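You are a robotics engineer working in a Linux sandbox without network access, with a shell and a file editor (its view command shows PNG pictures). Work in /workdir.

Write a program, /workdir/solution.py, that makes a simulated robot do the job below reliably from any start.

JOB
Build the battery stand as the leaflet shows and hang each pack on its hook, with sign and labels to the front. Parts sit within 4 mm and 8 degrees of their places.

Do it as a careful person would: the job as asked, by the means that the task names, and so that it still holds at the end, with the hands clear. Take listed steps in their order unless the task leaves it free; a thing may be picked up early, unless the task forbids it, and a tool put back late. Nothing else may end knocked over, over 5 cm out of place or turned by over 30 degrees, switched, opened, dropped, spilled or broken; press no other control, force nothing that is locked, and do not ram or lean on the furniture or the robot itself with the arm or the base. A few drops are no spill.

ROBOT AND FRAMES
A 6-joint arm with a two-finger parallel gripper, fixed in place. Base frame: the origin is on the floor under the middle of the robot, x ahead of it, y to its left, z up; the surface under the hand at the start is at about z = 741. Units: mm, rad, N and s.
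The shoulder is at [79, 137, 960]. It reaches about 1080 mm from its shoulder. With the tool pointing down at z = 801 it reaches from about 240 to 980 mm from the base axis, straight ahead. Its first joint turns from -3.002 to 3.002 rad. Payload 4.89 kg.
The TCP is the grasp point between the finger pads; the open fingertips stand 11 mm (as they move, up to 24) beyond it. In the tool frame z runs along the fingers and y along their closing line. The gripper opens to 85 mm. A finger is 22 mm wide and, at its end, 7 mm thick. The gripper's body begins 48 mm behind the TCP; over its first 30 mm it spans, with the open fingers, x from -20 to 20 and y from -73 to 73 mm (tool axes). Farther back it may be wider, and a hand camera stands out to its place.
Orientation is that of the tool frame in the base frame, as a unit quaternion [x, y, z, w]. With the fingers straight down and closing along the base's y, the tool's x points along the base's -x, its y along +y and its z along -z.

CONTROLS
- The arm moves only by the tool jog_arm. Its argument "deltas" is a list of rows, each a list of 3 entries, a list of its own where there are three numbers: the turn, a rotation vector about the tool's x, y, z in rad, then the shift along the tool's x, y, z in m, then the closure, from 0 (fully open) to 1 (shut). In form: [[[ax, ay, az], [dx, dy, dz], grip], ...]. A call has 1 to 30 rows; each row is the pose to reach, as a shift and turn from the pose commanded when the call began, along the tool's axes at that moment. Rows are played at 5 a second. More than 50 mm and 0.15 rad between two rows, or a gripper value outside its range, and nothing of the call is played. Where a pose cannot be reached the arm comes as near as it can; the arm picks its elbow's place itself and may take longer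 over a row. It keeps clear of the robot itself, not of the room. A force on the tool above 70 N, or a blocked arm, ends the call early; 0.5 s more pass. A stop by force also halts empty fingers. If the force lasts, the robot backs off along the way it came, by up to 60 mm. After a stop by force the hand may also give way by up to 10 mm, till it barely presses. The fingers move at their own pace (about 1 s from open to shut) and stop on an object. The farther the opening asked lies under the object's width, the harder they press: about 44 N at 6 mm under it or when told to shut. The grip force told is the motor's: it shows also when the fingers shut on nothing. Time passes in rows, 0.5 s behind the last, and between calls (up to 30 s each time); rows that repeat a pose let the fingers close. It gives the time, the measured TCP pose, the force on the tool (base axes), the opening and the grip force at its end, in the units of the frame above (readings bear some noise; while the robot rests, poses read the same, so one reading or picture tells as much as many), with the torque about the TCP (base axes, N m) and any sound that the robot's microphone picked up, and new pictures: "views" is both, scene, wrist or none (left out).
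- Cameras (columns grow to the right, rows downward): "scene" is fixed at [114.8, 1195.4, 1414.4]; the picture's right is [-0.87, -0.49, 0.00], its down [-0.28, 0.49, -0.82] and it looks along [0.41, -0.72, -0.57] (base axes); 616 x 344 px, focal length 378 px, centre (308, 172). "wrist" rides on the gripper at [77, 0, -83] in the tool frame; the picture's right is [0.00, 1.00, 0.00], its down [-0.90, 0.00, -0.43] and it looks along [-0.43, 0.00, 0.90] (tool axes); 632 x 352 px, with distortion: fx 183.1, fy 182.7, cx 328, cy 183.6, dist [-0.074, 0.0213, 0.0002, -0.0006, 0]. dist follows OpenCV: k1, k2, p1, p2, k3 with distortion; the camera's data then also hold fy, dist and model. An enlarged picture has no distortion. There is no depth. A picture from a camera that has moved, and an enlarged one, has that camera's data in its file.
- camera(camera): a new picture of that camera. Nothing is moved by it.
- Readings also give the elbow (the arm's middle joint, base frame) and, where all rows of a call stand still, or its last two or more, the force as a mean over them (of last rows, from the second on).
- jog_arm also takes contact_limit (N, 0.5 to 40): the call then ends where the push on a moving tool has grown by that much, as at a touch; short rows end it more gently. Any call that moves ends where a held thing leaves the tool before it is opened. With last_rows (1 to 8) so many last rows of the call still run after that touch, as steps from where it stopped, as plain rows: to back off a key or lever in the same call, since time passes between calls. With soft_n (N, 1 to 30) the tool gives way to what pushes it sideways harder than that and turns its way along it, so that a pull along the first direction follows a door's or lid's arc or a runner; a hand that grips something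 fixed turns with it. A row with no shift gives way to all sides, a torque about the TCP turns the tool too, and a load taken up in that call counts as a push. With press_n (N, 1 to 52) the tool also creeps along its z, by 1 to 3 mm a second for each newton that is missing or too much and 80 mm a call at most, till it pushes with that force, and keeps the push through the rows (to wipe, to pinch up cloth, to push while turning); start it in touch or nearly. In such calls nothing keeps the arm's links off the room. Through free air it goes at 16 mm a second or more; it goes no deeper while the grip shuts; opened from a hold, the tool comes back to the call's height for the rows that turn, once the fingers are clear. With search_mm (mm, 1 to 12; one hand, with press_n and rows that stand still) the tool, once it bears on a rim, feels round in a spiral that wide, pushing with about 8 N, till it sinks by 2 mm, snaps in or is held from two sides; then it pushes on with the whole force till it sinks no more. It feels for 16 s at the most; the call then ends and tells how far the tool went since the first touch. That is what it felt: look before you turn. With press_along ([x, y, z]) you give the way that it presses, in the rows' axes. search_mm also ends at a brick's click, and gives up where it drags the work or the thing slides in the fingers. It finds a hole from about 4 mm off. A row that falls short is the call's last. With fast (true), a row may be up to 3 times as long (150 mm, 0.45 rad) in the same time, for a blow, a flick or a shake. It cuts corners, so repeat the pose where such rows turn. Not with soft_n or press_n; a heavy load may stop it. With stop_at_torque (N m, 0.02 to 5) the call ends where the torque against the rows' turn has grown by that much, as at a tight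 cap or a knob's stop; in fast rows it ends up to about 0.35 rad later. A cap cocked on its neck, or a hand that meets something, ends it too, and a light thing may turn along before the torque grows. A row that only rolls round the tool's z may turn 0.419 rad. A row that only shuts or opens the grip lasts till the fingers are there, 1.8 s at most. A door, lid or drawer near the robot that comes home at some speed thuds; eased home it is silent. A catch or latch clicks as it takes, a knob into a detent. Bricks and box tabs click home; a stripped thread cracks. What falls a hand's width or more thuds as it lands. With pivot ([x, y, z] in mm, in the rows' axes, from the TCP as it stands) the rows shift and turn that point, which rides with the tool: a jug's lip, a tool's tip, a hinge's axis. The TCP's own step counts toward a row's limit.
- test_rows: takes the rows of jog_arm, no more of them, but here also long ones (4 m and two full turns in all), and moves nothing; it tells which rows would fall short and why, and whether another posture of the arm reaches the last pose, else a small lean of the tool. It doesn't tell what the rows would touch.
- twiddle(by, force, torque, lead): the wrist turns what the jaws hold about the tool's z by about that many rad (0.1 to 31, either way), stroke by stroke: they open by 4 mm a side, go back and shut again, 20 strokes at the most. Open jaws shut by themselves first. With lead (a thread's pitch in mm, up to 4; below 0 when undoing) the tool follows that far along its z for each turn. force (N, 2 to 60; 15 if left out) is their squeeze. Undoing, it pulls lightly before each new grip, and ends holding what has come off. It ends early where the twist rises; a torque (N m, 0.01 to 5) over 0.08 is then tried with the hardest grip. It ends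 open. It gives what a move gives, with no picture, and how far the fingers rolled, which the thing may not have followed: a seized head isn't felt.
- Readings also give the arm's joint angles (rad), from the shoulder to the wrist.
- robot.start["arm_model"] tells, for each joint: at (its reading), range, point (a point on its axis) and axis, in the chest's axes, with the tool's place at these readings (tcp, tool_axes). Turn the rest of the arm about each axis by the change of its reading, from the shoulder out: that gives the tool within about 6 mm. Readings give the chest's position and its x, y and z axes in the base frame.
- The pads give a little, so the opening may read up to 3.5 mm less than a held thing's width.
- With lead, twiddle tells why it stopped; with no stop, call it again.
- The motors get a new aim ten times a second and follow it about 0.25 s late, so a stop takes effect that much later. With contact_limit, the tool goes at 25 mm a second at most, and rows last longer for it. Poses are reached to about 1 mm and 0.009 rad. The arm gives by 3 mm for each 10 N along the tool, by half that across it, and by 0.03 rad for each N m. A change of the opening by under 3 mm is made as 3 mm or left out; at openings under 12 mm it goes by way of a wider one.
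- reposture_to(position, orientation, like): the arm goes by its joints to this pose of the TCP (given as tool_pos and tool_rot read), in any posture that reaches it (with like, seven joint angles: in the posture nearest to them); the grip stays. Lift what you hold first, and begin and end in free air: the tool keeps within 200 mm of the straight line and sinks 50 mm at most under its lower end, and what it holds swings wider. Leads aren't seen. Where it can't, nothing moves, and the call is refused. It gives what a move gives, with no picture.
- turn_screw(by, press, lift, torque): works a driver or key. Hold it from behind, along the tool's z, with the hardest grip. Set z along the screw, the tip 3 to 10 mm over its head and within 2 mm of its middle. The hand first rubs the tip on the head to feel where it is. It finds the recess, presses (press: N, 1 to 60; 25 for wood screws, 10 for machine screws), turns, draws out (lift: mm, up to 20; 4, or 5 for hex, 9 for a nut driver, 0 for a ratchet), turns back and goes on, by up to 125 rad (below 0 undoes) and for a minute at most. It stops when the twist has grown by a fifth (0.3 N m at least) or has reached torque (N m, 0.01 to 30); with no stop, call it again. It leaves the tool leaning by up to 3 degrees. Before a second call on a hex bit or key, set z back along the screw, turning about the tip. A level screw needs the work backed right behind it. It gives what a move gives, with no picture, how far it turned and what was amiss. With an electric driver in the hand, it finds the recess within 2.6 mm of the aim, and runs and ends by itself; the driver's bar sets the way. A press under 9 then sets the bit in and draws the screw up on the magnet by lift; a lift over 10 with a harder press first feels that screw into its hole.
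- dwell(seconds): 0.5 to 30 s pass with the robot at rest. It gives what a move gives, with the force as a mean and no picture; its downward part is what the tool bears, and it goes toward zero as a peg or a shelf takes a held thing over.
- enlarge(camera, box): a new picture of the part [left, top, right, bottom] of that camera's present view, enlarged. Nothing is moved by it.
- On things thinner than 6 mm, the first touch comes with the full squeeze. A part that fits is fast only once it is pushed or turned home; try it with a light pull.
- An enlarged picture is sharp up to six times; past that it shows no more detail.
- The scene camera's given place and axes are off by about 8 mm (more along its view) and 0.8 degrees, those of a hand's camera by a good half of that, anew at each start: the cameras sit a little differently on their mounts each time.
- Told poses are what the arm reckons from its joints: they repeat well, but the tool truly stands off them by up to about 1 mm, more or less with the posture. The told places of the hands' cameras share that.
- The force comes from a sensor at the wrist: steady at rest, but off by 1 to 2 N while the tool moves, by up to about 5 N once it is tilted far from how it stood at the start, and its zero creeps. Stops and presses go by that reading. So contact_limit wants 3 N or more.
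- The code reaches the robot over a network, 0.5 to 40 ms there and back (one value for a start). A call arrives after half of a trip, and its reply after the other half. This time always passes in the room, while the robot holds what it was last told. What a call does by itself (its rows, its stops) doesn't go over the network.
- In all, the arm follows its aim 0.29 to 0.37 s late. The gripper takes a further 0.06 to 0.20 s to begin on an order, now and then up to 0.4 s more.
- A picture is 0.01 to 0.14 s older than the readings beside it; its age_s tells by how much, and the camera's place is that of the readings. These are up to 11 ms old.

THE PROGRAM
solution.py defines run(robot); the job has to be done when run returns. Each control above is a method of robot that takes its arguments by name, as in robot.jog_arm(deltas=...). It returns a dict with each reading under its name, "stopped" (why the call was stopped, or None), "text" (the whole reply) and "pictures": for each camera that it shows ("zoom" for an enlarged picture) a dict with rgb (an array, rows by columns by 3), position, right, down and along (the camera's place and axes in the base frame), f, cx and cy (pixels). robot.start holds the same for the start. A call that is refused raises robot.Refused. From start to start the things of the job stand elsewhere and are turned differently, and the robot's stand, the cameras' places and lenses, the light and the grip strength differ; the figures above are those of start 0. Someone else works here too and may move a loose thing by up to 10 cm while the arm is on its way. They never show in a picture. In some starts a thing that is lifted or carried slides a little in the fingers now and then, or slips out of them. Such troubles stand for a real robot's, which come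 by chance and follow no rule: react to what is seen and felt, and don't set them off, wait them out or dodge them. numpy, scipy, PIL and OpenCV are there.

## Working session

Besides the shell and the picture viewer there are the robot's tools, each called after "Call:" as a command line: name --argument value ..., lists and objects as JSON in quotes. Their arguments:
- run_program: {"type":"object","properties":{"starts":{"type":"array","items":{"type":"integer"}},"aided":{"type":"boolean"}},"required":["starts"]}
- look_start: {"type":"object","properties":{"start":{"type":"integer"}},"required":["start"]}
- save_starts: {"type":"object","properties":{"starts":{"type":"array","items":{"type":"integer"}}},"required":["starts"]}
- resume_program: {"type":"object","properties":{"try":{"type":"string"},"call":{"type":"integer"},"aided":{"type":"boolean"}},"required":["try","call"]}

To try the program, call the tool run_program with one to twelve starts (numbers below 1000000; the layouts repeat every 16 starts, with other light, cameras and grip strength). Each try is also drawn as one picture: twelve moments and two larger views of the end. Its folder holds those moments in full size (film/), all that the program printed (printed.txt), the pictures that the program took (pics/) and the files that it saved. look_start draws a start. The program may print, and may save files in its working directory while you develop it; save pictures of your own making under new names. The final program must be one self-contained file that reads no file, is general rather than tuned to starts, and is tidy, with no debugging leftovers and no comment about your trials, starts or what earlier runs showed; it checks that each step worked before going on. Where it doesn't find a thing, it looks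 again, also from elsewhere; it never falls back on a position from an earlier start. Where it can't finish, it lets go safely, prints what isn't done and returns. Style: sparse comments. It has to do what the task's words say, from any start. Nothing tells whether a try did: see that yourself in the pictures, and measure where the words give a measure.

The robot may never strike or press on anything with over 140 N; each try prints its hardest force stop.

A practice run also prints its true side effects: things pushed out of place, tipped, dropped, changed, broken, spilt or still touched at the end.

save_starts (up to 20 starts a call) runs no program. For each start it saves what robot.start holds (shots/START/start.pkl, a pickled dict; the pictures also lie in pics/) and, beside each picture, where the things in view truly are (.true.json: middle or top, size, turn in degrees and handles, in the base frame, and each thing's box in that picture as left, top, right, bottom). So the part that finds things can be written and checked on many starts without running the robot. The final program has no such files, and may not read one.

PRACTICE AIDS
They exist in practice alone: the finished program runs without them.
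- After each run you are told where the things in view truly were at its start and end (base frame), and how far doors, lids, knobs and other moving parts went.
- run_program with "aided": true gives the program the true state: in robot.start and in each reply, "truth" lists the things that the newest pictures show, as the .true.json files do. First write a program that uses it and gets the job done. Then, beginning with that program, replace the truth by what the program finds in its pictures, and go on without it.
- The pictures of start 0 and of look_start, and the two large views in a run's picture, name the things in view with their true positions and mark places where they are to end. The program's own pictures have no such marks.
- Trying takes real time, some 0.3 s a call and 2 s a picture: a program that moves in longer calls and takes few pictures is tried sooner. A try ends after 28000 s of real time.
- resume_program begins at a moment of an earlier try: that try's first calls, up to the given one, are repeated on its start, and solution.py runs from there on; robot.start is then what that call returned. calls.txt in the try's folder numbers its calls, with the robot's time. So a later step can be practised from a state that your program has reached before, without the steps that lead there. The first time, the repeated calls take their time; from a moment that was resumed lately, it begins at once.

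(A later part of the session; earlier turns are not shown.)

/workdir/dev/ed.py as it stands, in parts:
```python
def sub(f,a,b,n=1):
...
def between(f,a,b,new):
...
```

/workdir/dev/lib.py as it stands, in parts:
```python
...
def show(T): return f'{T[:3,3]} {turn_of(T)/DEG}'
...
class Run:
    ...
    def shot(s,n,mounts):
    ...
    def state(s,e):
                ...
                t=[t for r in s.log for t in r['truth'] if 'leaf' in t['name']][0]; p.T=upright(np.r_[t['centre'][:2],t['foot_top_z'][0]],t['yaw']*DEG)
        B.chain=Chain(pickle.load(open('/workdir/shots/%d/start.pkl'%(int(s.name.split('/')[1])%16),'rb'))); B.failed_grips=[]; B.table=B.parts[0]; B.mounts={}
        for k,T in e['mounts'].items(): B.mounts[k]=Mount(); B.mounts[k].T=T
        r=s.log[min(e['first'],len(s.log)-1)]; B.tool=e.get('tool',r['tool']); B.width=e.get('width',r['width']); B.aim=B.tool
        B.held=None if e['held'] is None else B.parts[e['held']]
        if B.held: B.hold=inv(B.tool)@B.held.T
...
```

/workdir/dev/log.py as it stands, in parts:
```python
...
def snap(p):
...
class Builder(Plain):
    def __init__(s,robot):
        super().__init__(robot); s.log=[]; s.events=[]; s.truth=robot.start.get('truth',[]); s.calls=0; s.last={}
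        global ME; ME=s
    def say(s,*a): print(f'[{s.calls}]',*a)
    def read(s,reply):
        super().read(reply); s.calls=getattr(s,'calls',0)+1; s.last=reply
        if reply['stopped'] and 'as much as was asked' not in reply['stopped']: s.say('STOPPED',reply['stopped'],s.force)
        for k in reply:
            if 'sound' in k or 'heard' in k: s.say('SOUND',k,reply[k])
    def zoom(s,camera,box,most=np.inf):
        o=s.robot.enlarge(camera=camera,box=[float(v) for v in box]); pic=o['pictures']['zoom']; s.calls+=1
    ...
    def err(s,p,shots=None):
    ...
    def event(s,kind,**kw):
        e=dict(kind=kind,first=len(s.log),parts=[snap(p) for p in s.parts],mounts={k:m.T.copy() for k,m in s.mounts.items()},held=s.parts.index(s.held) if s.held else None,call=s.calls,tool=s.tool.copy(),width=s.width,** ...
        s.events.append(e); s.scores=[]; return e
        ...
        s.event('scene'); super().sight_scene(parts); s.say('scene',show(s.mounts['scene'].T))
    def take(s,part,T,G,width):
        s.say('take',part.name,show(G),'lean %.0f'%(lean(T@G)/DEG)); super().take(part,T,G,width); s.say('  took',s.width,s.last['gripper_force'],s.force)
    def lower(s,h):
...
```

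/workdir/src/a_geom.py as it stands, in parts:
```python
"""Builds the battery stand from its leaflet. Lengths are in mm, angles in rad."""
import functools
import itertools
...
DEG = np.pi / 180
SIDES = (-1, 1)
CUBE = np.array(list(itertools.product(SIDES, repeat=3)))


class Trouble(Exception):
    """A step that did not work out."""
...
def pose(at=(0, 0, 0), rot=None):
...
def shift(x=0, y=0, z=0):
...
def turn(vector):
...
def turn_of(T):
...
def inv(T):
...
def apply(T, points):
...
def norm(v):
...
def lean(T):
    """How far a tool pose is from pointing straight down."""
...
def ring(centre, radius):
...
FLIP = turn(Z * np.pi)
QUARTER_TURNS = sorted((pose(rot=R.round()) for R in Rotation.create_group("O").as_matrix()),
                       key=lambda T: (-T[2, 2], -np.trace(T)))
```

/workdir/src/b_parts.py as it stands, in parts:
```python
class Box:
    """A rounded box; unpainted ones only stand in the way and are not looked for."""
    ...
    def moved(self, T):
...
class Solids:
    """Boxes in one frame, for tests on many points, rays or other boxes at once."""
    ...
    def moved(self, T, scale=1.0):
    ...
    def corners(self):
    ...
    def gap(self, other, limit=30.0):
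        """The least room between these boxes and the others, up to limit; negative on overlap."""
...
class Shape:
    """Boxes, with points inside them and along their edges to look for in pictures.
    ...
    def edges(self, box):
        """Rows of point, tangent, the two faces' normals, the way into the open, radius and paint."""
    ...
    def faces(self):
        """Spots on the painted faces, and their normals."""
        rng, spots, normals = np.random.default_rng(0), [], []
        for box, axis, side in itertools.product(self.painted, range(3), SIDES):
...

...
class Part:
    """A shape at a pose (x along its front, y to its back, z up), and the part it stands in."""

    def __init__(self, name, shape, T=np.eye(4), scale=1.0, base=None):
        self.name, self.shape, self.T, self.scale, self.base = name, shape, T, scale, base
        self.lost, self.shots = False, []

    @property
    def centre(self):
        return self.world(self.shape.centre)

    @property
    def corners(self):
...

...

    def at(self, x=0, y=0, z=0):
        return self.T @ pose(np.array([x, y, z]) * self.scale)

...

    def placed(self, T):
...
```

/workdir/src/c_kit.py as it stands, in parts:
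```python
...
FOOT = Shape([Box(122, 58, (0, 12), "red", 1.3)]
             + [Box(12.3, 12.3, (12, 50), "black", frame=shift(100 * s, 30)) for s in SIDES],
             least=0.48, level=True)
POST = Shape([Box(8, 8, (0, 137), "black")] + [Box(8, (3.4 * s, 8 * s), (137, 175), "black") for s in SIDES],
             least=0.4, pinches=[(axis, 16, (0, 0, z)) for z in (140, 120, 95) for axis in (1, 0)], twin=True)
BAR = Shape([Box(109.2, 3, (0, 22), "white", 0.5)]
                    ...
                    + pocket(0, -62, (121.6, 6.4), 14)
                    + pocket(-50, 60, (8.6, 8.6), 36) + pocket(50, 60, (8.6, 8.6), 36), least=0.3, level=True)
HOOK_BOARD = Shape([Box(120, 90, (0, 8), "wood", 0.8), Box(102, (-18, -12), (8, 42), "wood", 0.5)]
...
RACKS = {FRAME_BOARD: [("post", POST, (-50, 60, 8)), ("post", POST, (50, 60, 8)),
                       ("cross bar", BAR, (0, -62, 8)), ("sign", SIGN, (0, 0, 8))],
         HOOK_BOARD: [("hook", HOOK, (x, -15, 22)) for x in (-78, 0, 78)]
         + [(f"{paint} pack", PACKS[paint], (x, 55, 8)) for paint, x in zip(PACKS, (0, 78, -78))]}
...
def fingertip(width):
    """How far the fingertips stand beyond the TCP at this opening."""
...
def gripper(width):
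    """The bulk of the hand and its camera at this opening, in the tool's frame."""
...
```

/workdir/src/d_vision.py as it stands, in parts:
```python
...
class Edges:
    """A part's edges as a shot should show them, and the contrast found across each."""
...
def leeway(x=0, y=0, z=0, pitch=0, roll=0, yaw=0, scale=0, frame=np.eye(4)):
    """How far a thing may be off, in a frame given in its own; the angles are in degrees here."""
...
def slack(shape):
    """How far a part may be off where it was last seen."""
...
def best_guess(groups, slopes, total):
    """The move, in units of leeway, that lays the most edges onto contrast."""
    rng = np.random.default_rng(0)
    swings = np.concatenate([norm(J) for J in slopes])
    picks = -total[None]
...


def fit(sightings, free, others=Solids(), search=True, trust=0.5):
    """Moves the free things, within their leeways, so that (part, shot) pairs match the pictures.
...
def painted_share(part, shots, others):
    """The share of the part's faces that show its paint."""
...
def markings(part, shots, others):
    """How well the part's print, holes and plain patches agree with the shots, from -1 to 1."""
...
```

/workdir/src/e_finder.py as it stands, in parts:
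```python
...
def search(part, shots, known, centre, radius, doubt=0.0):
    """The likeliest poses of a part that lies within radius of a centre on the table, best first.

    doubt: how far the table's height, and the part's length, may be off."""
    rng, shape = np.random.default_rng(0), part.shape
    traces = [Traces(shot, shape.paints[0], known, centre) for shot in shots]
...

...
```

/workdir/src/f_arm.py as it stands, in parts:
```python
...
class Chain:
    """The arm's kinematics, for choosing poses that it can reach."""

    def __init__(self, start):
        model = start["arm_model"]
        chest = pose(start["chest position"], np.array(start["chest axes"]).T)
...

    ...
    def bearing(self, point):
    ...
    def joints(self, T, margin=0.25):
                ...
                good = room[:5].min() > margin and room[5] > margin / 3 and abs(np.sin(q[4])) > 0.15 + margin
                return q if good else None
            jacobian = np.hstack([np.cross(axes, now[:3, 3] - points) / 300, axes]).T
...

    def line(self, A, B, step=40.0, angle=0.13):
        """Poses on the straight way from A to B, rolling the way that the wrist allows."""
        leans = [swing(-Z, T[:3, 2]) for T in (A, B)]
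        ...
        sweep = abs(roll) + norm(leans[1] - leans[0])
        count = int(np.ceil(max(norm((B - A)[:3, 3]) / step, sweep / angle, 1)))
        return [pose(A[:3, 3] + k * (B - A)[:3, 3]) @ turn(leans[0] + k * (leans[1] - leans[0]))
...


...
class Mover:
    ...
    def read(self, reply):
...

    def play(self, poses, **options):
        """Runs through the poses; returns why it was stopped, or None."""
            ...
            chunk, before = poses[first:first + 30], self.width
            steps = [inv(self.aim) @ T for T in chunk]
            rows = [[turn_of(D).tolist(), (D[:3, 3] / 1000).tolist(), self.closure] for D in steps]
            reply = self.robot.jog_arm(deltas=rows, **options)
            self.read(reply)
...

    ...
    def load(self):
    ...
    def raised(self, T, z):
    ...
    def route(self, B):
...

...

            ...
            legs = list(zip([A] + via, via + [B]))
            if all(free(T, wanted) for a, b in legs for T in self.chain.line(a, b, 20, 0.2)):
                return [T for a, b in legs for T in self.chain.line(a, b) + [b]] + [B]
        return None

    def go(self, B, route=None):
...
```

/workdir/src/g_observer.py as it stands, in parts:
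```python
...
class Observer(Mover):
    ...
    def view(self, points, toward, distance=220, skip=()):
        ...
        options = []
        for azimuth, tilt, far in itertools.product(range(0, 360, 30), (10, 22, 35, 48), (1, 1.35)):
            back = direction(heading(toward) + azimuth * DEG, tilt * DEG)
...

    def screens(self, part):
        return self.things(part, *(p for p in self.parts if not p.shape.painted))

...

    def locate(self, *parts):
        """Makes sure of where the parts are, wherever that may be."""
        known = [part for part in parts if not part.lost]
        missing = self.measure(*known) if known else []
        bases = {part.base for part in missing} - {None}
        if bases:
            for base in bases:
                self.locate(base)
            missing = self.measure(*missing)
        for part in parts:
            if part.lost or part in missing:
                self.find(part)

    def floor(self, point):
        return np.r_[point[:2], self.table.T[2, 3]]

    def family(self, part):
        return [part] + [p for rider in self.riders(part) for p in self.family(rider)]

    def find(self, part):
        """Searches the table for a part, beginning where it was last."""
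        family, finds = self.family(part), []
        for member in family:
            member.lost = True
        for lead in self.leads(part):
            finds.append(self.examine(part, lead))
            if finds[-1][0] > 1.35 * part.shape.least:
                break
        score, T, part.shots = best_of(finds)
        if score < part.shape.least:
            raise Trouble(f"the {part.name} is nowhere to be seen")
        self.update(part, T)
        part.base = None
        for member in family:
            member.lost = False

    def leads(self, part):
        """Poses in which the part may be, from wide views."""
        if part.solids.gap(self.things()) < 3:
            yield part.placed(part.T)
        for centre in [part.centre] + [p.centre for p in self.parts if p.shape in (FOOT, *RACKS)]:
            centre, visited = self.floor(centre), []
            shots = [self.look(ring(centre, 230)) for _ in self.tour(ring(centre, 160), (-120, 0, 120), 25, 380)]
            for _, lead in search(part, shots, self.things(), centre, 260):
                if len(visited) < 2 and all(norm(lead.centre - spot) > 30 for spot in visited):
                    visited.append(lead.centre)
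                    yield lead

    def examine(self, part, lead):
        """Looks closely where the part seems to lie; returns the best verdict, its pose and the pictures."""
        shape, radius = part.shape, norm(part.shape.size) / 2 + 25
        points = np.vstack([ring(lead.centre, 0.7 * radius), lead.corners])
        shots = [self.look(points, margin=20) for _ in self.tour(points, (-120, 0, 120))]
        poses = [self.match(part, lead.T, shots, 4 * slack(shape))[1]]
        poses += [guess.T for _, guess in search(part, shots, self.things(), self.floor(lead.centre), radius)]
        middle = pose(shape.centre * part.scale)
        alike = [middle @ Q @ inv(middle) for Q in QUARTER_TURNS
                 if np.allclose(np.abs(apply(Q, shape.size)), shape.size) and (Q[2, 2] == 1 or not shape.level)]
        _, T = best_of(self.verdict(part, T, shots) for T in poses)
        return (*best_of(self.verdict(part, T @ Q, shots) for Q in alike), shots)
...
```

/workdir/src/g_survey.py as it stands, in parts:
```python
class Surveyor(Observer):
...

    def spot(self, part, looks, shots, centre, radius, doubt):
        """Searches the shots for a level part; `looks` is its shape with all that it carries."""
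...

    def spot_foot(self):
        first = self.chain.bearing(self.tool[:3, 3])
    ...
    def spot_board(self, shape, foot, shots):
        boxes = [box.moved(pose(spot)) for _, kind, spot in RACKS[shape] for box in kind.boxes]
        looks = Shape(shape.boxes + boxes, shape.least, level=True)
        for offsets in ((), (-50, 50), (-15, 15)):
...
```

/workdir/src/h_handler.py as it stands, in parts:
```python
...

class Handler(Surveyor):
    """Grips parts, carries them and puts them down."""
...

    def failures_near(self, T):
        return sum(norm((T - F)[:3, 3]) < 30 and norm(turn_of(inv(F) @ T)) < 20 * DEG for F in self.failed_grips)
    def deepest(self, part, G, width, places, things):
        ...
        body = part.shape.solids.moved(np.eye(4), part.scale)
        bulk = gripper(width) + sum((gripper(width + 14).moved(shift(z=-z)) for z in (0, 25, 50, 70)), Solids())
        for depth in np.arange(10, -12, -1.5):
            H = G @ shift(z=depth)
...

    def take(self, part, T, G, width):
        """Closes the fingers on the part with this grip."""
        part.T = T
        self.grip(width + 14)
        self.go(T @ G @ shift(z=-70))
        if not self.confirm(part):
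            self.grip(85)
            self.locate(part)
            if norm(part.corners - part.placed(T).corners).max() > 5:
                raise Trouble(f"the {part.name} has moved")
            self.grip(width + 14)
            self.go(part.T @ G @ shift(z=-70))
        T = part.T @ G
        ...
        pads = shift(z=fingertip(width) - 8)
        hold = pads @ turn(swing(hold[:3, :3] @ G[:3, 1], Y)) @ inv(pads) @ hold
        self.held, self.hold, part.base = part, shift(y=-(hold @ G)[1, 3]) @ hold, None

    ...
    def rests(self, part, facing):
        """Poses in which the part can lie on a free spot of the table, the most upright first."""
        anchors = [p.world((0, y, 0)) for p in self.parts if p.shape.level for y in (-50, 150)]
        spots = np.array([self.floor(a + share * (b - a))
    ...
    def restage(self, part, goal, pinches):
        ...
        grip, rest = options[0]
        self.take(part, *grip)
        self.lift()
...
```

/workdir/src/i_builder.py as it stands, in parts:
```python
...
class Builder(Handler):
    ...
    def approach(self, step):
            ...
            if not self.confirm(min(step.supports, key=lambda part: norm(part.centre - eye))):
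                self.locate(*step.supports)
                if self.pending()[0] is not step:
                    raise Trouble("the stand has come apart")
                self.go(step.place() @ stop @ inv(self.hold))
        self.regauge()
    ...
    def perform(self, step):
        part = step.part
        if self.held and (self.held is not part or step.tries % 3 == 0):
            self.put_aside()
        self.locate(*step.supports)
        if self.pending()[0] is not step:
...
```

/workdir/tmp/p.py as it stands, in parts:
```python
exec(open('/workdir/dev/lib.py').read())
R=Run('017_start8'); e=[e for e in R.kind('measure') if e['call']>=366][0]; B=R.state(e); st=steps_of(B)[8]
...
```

View /workdir/tmp/a.png

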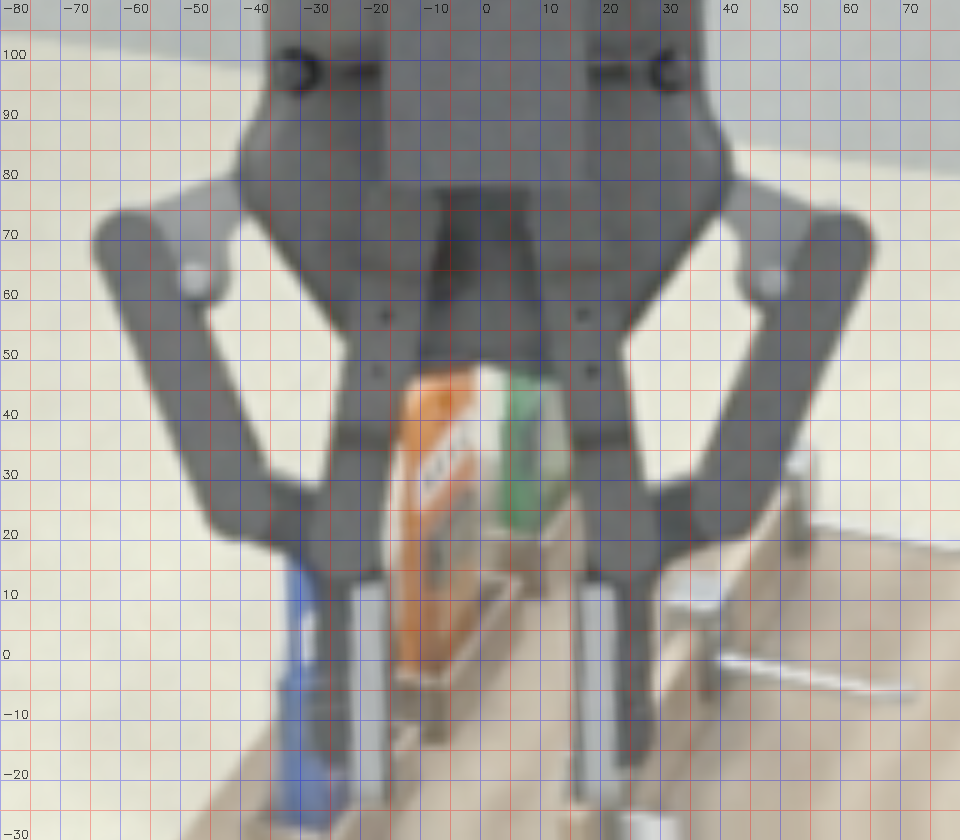

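```bash
cd /workdir && cat > tmp/e.py <<'EOF'
exec(open('dev/ed.py').read())
sub('a_geom.py','import functools','import collections\nimport functools')
sub('a_geom.py','''repeat=3)))
''','''repeat=3)))
RNG = np.random.default_rng(0)
''')
sub('b_parts.py','rng, spots, normals = np.random.default_rng(0), [], []','spots, normals = [], []'); sub('b_parts.py','rng.','RNG.',0)
sub('d_vision.py','    rng = np.random.default_rng(0)\n',''); sub('d_vision.py','rng.','RNG.',0)
sub('e_finder.py','rng, shape = np.random.default_rng(0), part.shape','shape = part.shape'); sub('e_finder.py','rng.','RNG.',0)
sub('c_kit.py','least=0.4, pinches','least=0.35, pinches')
sub('c_kit.py','36), least=0.3,','36), least=0.2,'); sub('c_kit.py','                   least=0.3, level','                   least=0.2, level')
# arm
sub('f_arm.py','''    """The arm's kinematics, for choosing poses that it can reach."""
''','''    """The arm's kinematics, for choosing poses that it can reach."""
    # How far the upper arm may lean back without meeting the robot's mast, by the first joint's angle.
    MAST = (-1.6, -1.2, 0.35, 0.6, 0.8, 1.5), (-0.15, -0.55, -0.55, -0.32, -0.24, -0.19)
''')
sub('f_arm.py','''                return q if good else None''','''                return q if good and q[1] > np.interp(q[0], *self.MAST) + (margin - 0.2) / 3 else None''')
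sub('f_arm.py','''    def line(self, A, B, step=40.0, angle=0.13):
        """Poses on the straight way from A to B, rolling the way that the wrist allows."""''','''    def arc(self, A, B, step=40.0, angle=0.13):
        """Poses on the way from A to B that swings round the first joint."""
        sweep = self.bearing(B[:3, 3]) - self.bearing(A[:3, 3])
        base = pose(self.points[0])
        length = abs(sweep) * max(norm((T - base)[:2, 3]) for T in (A, B))
        poses = self.line(A, base @ turn(-Z * sweep) @ inv(base) @ B, step, angle, length / step)
        return [base @ turn(Z * sweep * (k + 1) / len(poses)) @ inv(base) @ T for k, T in enumerate(poses)]

    def line(self, A, B, step=40.0, angle=0.13, extra=0):
        """Poses on the straight way from A to B, rolling the way that the wrist allows."""''')
sub('f_arm.py','''        count = int(np.ceil(max(norm((B - A)[:3, 3]) / step, sweep / angle, 1)))''','''        count = int(np.ceil(max(np.hypot(norm((B - A)[:3, 3]) / step, extra), sweep / angle + extra, 1)))''')
sub('f_arm.py','''            steps = [inv(self.aim) @ T for T in chunk]
            rows = [[turn_of(D).tolist(), (D[:3, 3] / 1000).tolist(), self.closure] for D in steps]
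            reply = self.robot.jog_arm(deltas=rows, **options)''','''            reply = self.robot.jog_arm(deltas=self.rows(chunk), **options)''')
sub('f_arm.py','''    def play(''','''    def rows(self, poses):
        steps = [inv(self.aim) @ T for T in poses]
        return [[turn_of(D).tolist(), (D[:3, 3] / 1000).tolist(), self.closure] for D in steps]

    def play(''')
sub('f_arm.py','''for T in self.chain.line(a, b, 20, 0.2)):
                return [T for a, b in legs for T in self.chain.line(a, b) + [b]] + [B]
''','''for T in self.chain.arc(a, b, 20, 0.2)):
                route = [T for a, b in legs for T in self.chain.arc(a, b) + [b]] + [B]
                if "robot's body" not in self.robot.test_rows(deltas=self.rows(route[::1 + len(route) // 30]))["text"]:
                    return route
''')
# observer
sub('g_observer.py','(10, 22, 35, 48), (1, 1.35))','(10, 22, 35, 48), (1, 1.35, 1.7))')
between('g_observer.py','    def locate(self','    def floor(','''    def locate(self, *parts):
        """Makes sure of where the parts are, wherever that may be."""
        known = [part for part in parts if not part.lost]
        missing = self.measure(*known) if known else []
        carriers = {part.root for part in missing if part.root.shape.level}
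        if carriers:
            for carrier in carriers:
                self.track(carrier)
            missing = self.measure(*missing)
        for part in parts:
            if part.shape.level and part in missing:
                raise Trouble(f"the {part.name} can't be made out")
            if part.lost or part in missing:
                self.find(part)

    def relocate(self, *parts):
        """Locates parts that seem to have been moved."""
        if parts[0].root.shape.level:
            self.track(parts[0].root)
        self.locate(*parts)

    def spot(self, part, looks, shots, centre, radius, doubt=0.0):
        """Searches the shots for a level part; `looks` is its shape with all that it carries."""
        family, room = self.family(part), leeway(2, 2, min(doubt, 1.5), 0, 0, 1, 0.004 * (doubt > 0))
        for _ in range(3):
            fits = []
            for merit, guess in search(part, shots, self.things(*family), centre, radius, doubt):
                for T in (guess.T, guess.T @ FLIP):
                    found = Part(part.name, looks, T, guess.scale)
                    score = fit([(found, shot) for shot in shots], {found: room}, self.screens(*family))
                    fits.append((score + merit, score, found))
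            _, score, found = best_of(fits)
            if score > looks.least:
                return found
        return None

    def track(self, part):
        """Finds the foot or a board anew, keeping the hand above wherever it may have been moved to."""
        family = [p for p in self.family(part) if not p.lost]
        looks = Shape([box.moved(pose(D[:3, 3] / part.scale, D[:3, :3])) for p in family
                       for D in [inv(part.T) @ p.T] for box in p.shape.boxes], 1.2 * part.shape.least, level=True)
        zone = Part("zone", Shape([Box(*looks.size[:2] / 2 + 100, (0, looks.size[2]))]), part.T)
        sunk = part.T[2, 3] + looks.size[2] + 25 - self.load().moved(self.aim).corners()[:, 2].min()
        self.go(self.raised(self.aim, self.aim[2, 3] + max(sunk, 0)))
        self.parts.append(zone)
        try:
            shots = self.overview(self.floor(part.centre))
        finally:
            self.parts.remove(zone)
        found = self.spot(part, looks, shots, self.floor(part.centre), 260)
        if found and norm(part.placed(found.T).corners - part.corners).max() > 3:
            self.update(part, found.T)

    def overview(self, centre):
        return [self.look(ring(centre, 230)) for _ in self.tour(ring(centre, 160), (-120, 0, 120), 25, 380)]

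''')
sub('g_observer.py','1.2 * part.shape.least, level','min(1.3 * part.shape.least, 0.4), level')
between('g_survey.py','    def spot(self','    def spot_foot','')
sub('g_survey.py','Shape(shape.boxes + boxes, shape.least, level=True)','Shape(shape.boxes + boxes, least=0.33, level=True)')
sub('g_observer.py','''    def screens(self, part):
        return self.things(part, *(''','''    def screens(self, *skip):
        return self.things(*skip, *(''')
sub('b_parts.py','''    def at(self''','''    @property
    def root(self):
        return self.base.root if self.base else self

    def at(self''')
between('g_observer.py','    def find(self','','''    def find(self, part):
        """Searches the table for a loose part, beginning where it was last."""
        finds = []
        part.lost, part.base = True, None
        for rider in self.riders(part):
            rider.base = None
        for lead in self.leads(part):
            finds.append(self.examine(part, lead))
            if finds[-1][0] > 1.35 * part.shape.least:
                break
        score, T, shots = best_of(finds)
        if score < part.shape.least:
            raise Trouble(f"the {part.name} is nowhere to be seen")
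        part.T, part.shots, part.lost, part.strayed = T, shots, False, True

    def leads(self, part):
        """Poses in which the part may be, from wide views."""
        if part.solids.gap(self.things()) < 3:
            yield part.placed(part.T)
        for centre in [part.centre] + [p.centre for p in self.parts if p.shape in (FOOT, *RACKS)]:
            centre, visited = self.floor(centre), []
            for _, lead in search(part, self.overview(centre), self.things(), centre, 260):
                if len(visited) < 2 and all(norm(lead.centre - spot) > 30 for spot in visited):
                    visited.append(lead.centre)
                    yield lead

    def examine(self, part, lead):
        """Looks closely where the part seems to lie; returns the best rating, its pose and the pictures."""
        radius = norm(part.shape.size) / 2 + 25
        points = np.vstack([ring(lead.centre, 0.7 * radius), lead.corners])
        shots = [self.look(points, margin=20) for _ in self.tour(points, (-120, 0, 120))]
        poses = [self.match(part, lead.T, shots, 4 * slack(part.shape))[1]]
        poses += [guess.T for _, guess in search(part, shots, self.things(), self.floor(lead.centre), radius)]
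        rating, T = best_of(self.rate(part, T, shots) for T in poses)
        return rating, self.right_way_round(part, T, shots), shots

    def rate(self, part, T, shots):
        """Fits the part near pose T and rates that by every view, by its paint and by how it rests."""
        score, T = self.match(part, T, shots, slack(part.shape))
        guess, screens = part.placed(T), self.screens(part)
        worst = min(self.match(part, T, [shot], leeway(), False)[0] for shot in shots)
        paint = min(painted_share(guess, shots, screens) / 0.35, 1)
        misfit = np.clip((abs(guess.solids.gap(self.things(part))) - 2) / 40, 0, 0.15)
        return (score + worst) / 2 * paint - misfit + 0.2 * markings(guess, shots, screens), T

    def right_way_round(self, part, T, shots, handicap=0.0):
        """Of the poses that fill the same space as T, the one that explains the most edges."""
        shape, middle, fits = part.shape, pose(part.shape.centre * part.scale), []
        for Q in QUARTER_TURNS:
            if np.allclose(np.abs(apply(Q, shape.size)), shape.size):
                rating, U = self.rate(part, T @ middle @ Q @ inv(middle), shots)
                solids = part.placed(U).solids + self.screens(part)
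                count = sum(Edges(part.placed(U), shot, solids + shot.cover).count for shot in shots)
                fits.append(((rating - 0.15 - 0.08 * (U[2, 2] < -0.9) - handicap * bool(fits)) * count, U))
        return best_of(fits)[1]
''')
sub('b_parts.py','self.lost, self.shots = False, []','self.lost = self.strayed = False\n        self.shots = []')
# handler
between('h_handler.py','class Handler(','    def failures_near','''# The part's pose (for a twin, maybe turned round), the tool's pose in it, and the pinch.
Grip = collections.namedtuple("Grip", "T tool axis width spot")


class Handler(Surveyor):
    """Grips parts, carries them and puts them down."""
    PAD = np.array(list(itertools.product(range(-10, 11, 4), SIDES, (-2, -3.5, -5, -7, -9, -12, -16, -20))))

    def __init__(self, robot):
        super().__init__(robot)
        self.failed_grips = []

    def grips(self, part, start, goal, pinches):
        """Rows of cost, grip and the pose that the fingers tip the part into, if they come at a cant."""
        starts = [start, start @ FLIP] if part.shape.twin else [start]
        for (rank, (axis, width, spot)), angle, side in itertools.product(enumerate(pinches), range(48), SIDES):
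            y, spot = side * np.eye(3)[axis], np.array(spot) * part.scale
            z = turn(y * angle * 7.5 * DEG)[:3, (axis + 1) % 3]
            G = pose(spot, np.c_[np.cross(y, z), y, z]) @ shift(z=-fingertip(width))
            for T, cant in itertools.product(starts, (0,) if part.base else (0, -13, 13)):
                tipped = T @ pose(spot) @ turn(G[:3, 0] * cant * DEG) @ pose(-spot)
                a, b = lean(tipped @ G), lean(goal @ G)
                if a < 65 * DEG and b < 95 * DEG:
                    blind = max(0, spot[0] * G[0, 0])
                    failures = self.failures_near(tipped @ G) + self.failures_near(goal @ G)
                    cost = a * a + b * b + 0.05 * rank + 0.016 * blind + 0.03 * abs(cant) + 0.7 * failures
                    yield cost, Grip(T, G, y, width * part.scale, spot), tipped

    def plan(self, part, start, goal, pinches):
        """The best grip for taking the part from start to goal, or None."""
        things, best, chosen = self.things(part), np.inf, None
        for cost, grip, tipped in sorted(self.grips(part, start, goal, pinches), key=lambda row: row[0]):
            if cost >= best:
                break
            G, touch = self.deepest(part, grip.tool, grip.width, (tipped, goal), things)
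            if touch < 4:
                continue
            stops = (tipped, goal, shift(z=70) @ tipped, shift(z=70) @ goal @ shift(y=-55))
            joints = [self.chain.joints(T @ G) for T in stops]
            if all(q is not None for q in joints):
                a, b = joints[0][5], joints[1][5]
                cost += 0.02 * (abs(a) + abs(b) + abs(a - b)) + max(abs(a), abs(b), 2.7) - 2.7 + 8 / touch
                if cost < best:
                    best, chosen = cost, grip._replace(tool=inv(grip.T) @ tipped @ G)
        return chosen

''')
sub('h_handler.py','''        bulk = gripper(width) + sum((gripper(width + 14).moved(shift(z=-z)) for z in (0, 25, 50, 70)), Solids())
''','''        if any(gripper(width + 14).moved(T @ G @ shift(z=-11)).gap(things, 2) < 1 for T in places):
            return G, 0
        bulk = gripper(width) + sum((gripper(width + 14).moved(shift(z=-z)) for z in (0, 25, 50, 70)), Solids())
''')
sub('h_handler.py','''    def take(self, part, T, G, width):
        """Closes the fingers on the part with this grip."""
        part.T = T
''','''    def take(self, part, grip):
        """Closes the fingers on the part."""
        part.T, G, width = grip.T, grip.tool, grip.width
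''')
sub('h_handler.py','self.go(T @ G @ shift(z=-70))','self.go(part.T @ G @ shift(z=-70))')
sub('h_handler.py','''            self.locate(part)
            if norm(part.corners - part.placed(T).corners)''','''            self.relocate(part)
            if norm(part.corners - part.placed(grip.T).corners)''')
sub('h_handler.py','hold[:3, :3] @ G[:3, 1]','hold[:3, :3] @ grip.axis'); sub('h_handler.py','shift(y=-(hold @ G)[1, 3])','shift(y=-apply(hold, grip.spot)[1])')
sub('h_handler.py','self.take(part, *grip)','self.take(part, grip)'); sub('i_builder.py','self.take(part, *grip)','self.take(part, grip)')
sub('h_handler.py','for p in self.parts if p.shape.level for y','for p in self.parts if p.shape in (FOOT, *RACKS) for y')
sub('i_builder.py','''                self.locate(*step.supports)
                if self.pending()[0] is not step:
                    raise Trouble("the stand has come apart")
                self.go''','''                self.relocate(*step.supports)
                if self.pending()[0] is not step:
                    raise Trouble("the stand has come apart")
                self.go''')
sub('i_builder.py','''step.tries % 3 == 0):
''','''step.tries % 3 == 0):
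            self.failed_grips.append(step.place() @ inv(self.hold))
''')
sub('dev/log.py',"""    def take(s,part,T,G,width):
        s.say('take',part.name,show(G),'lean %.0f'%(lean(T@G)/DEG)); super().take(part,T,G,width);""","""    def track(s,p):
        s.event('track',index=s.parts.index(p)); T=p.T; super().track(p); s.say('TRACK',p.name,show(inv(T)@p.T),s.err(p,3))
    def take(s,part,g):
        s.say('take',part.name,show(g.tool),'lean %.0f'%(lean(g.T@g.tool)/DEG)); super().take(part,g);""")
sub('dev/log.py',"global ME; ME=s","""global ME; ME=s
        class Proxy:
            def __getattr__(_,k): return getattr(robot,k)
            def test_rows(_,**k):
                r=robot.test_rows(**k); s.calls+=1
                if 'body' in r['text']: s.say('BARRED',r['text'][-150:])
                return r
        s.robot=Proxy()""")
sub('dev/log.py',"parts=[snap(p) for p in s.parts],","parts=[snap(p) for p in s.parts],bases=[s.parts.index(p.base) if p.base else None for p in s.parts],")
sub('dev/lib.py',"B.failed_grips=[];","B.failed_grips=[]; B.robot=type('R',(),dict(test_rows=lambda **k:dict(text='')));")
sub('dev/lib.py',"        B.held=None if","""        for p,b in zip(B.parts,e.get('bases',[])): p.base=None if b is None else B.parts[b]
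        B.held=None if""")
sub('dev/odd.sh','FIND|','FIND|TRACK|BARRED|')
EOF
python tmp/e.py; cat > dev/t_alike.py <<'EOF'
exec(open('/workdir/dev/lib.py').read())
import builtins
L=pickle.load(open('tmp/pres1.pkl','rb'))+pickle.load(open('tmp/pres2.pkl','rb')); Rs={}; S={}
plain=best_of
def best_of(f):
    global last; last=list(f); return plain(last)
for r in [r for r in L if r['name']==sys.argv[1] and r['err']<4][::int(sys.argv[2])]:
    R=Rs.get(r['d']) or Rs.setdefault(r['d'],Run(r['d'])); B=R.state(R.events[r['k']]); p=B.parts[r['i']]
    B.right_way_round(p,r['T'],[B.shot(n) for n in r['ns']])
    same=[min(norm(turn_of(inv(r['T'])@U@F)) for F in(np.eye(4),FLIP))<.5 for _,U in last]
    S.setdefault(R.name,[]).append(max(v for (v,_),s in zip(last,same) if s)/max(v for (v,_),s in zip(last,same) if not s))
for k,v in S.items(): print(sys.argv[1],k,np.array(v))
EOF
export OMP_NUM_THREADS=1; python dev/t_alike.py post 3 > tmp/x1 & python dev/t_alike.py "cross bar" 2; wait; cat tmp/x1
```

```text
cross bar 013/1 [ 4.37  3.14  3.7   8.42 18.38]
cross bar 013/2 [8.86]
cross bar 014/0 [   8.2     3.47    3.71  -22.14  -79.64 -130.04  -70.44]
cross bar 014/2 [  4.66  -8.75 104.41  -8.27]
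cross bar 014/3 [3.5  3.96 7.12 6.03]
cross bar 014/4 [   3.65    3.08 -453.08   90.97]
cross bar 014/6 [    4.44   -24.74   -29.14    24.38   -26.77 -2497.07    19.83]
cross bar 014/7 [16.57  3.79  4.82  7.93]
cross bar 014/9 [   4.2     4.17    4.13    6.42 -130.86]
cross bar 014/12 [6.09 3.8  4.57 6.72]
cross bar 014/14 [  4.94 532.91 -19.78 -14.69   5.82]
cross bar 014/15 [-67.24  16.06  10.57  10.77]
post 013/1 [1.41 1.57 1.46 1.55 1.67]
post 013/2 [1.69 1.74 1.51 1.72 1.48 1.51 1.75]
post 014/0 [1.52 1.75 1.28 1.36]
post 014/2 [1.43 1.53 1.45 1.62 1.54]
post 014/3 [1.73 1.69 1.45 1.41 1.39]
post 014/4 [1.24 1.76 1.47 1.59 1.49 1.8  2.   1.58 2.06]
post 014/6 [1.16 1.35 1.34 1.54 1.35]
post 014/7 [1.61 1.54 1.5  1.66 1.51]
post 014/9 [1.41 1.36 1.49 1.76 1.57]
post 014/12 [1.61 1.4  1.19 1.2  1.39]
post 014/13 [1.33]
post 014/14 [1.49 1.55 1.6  1.93 1.61]
post 014/15 [1.58 1.91 1.65 1.75 1.44]
```

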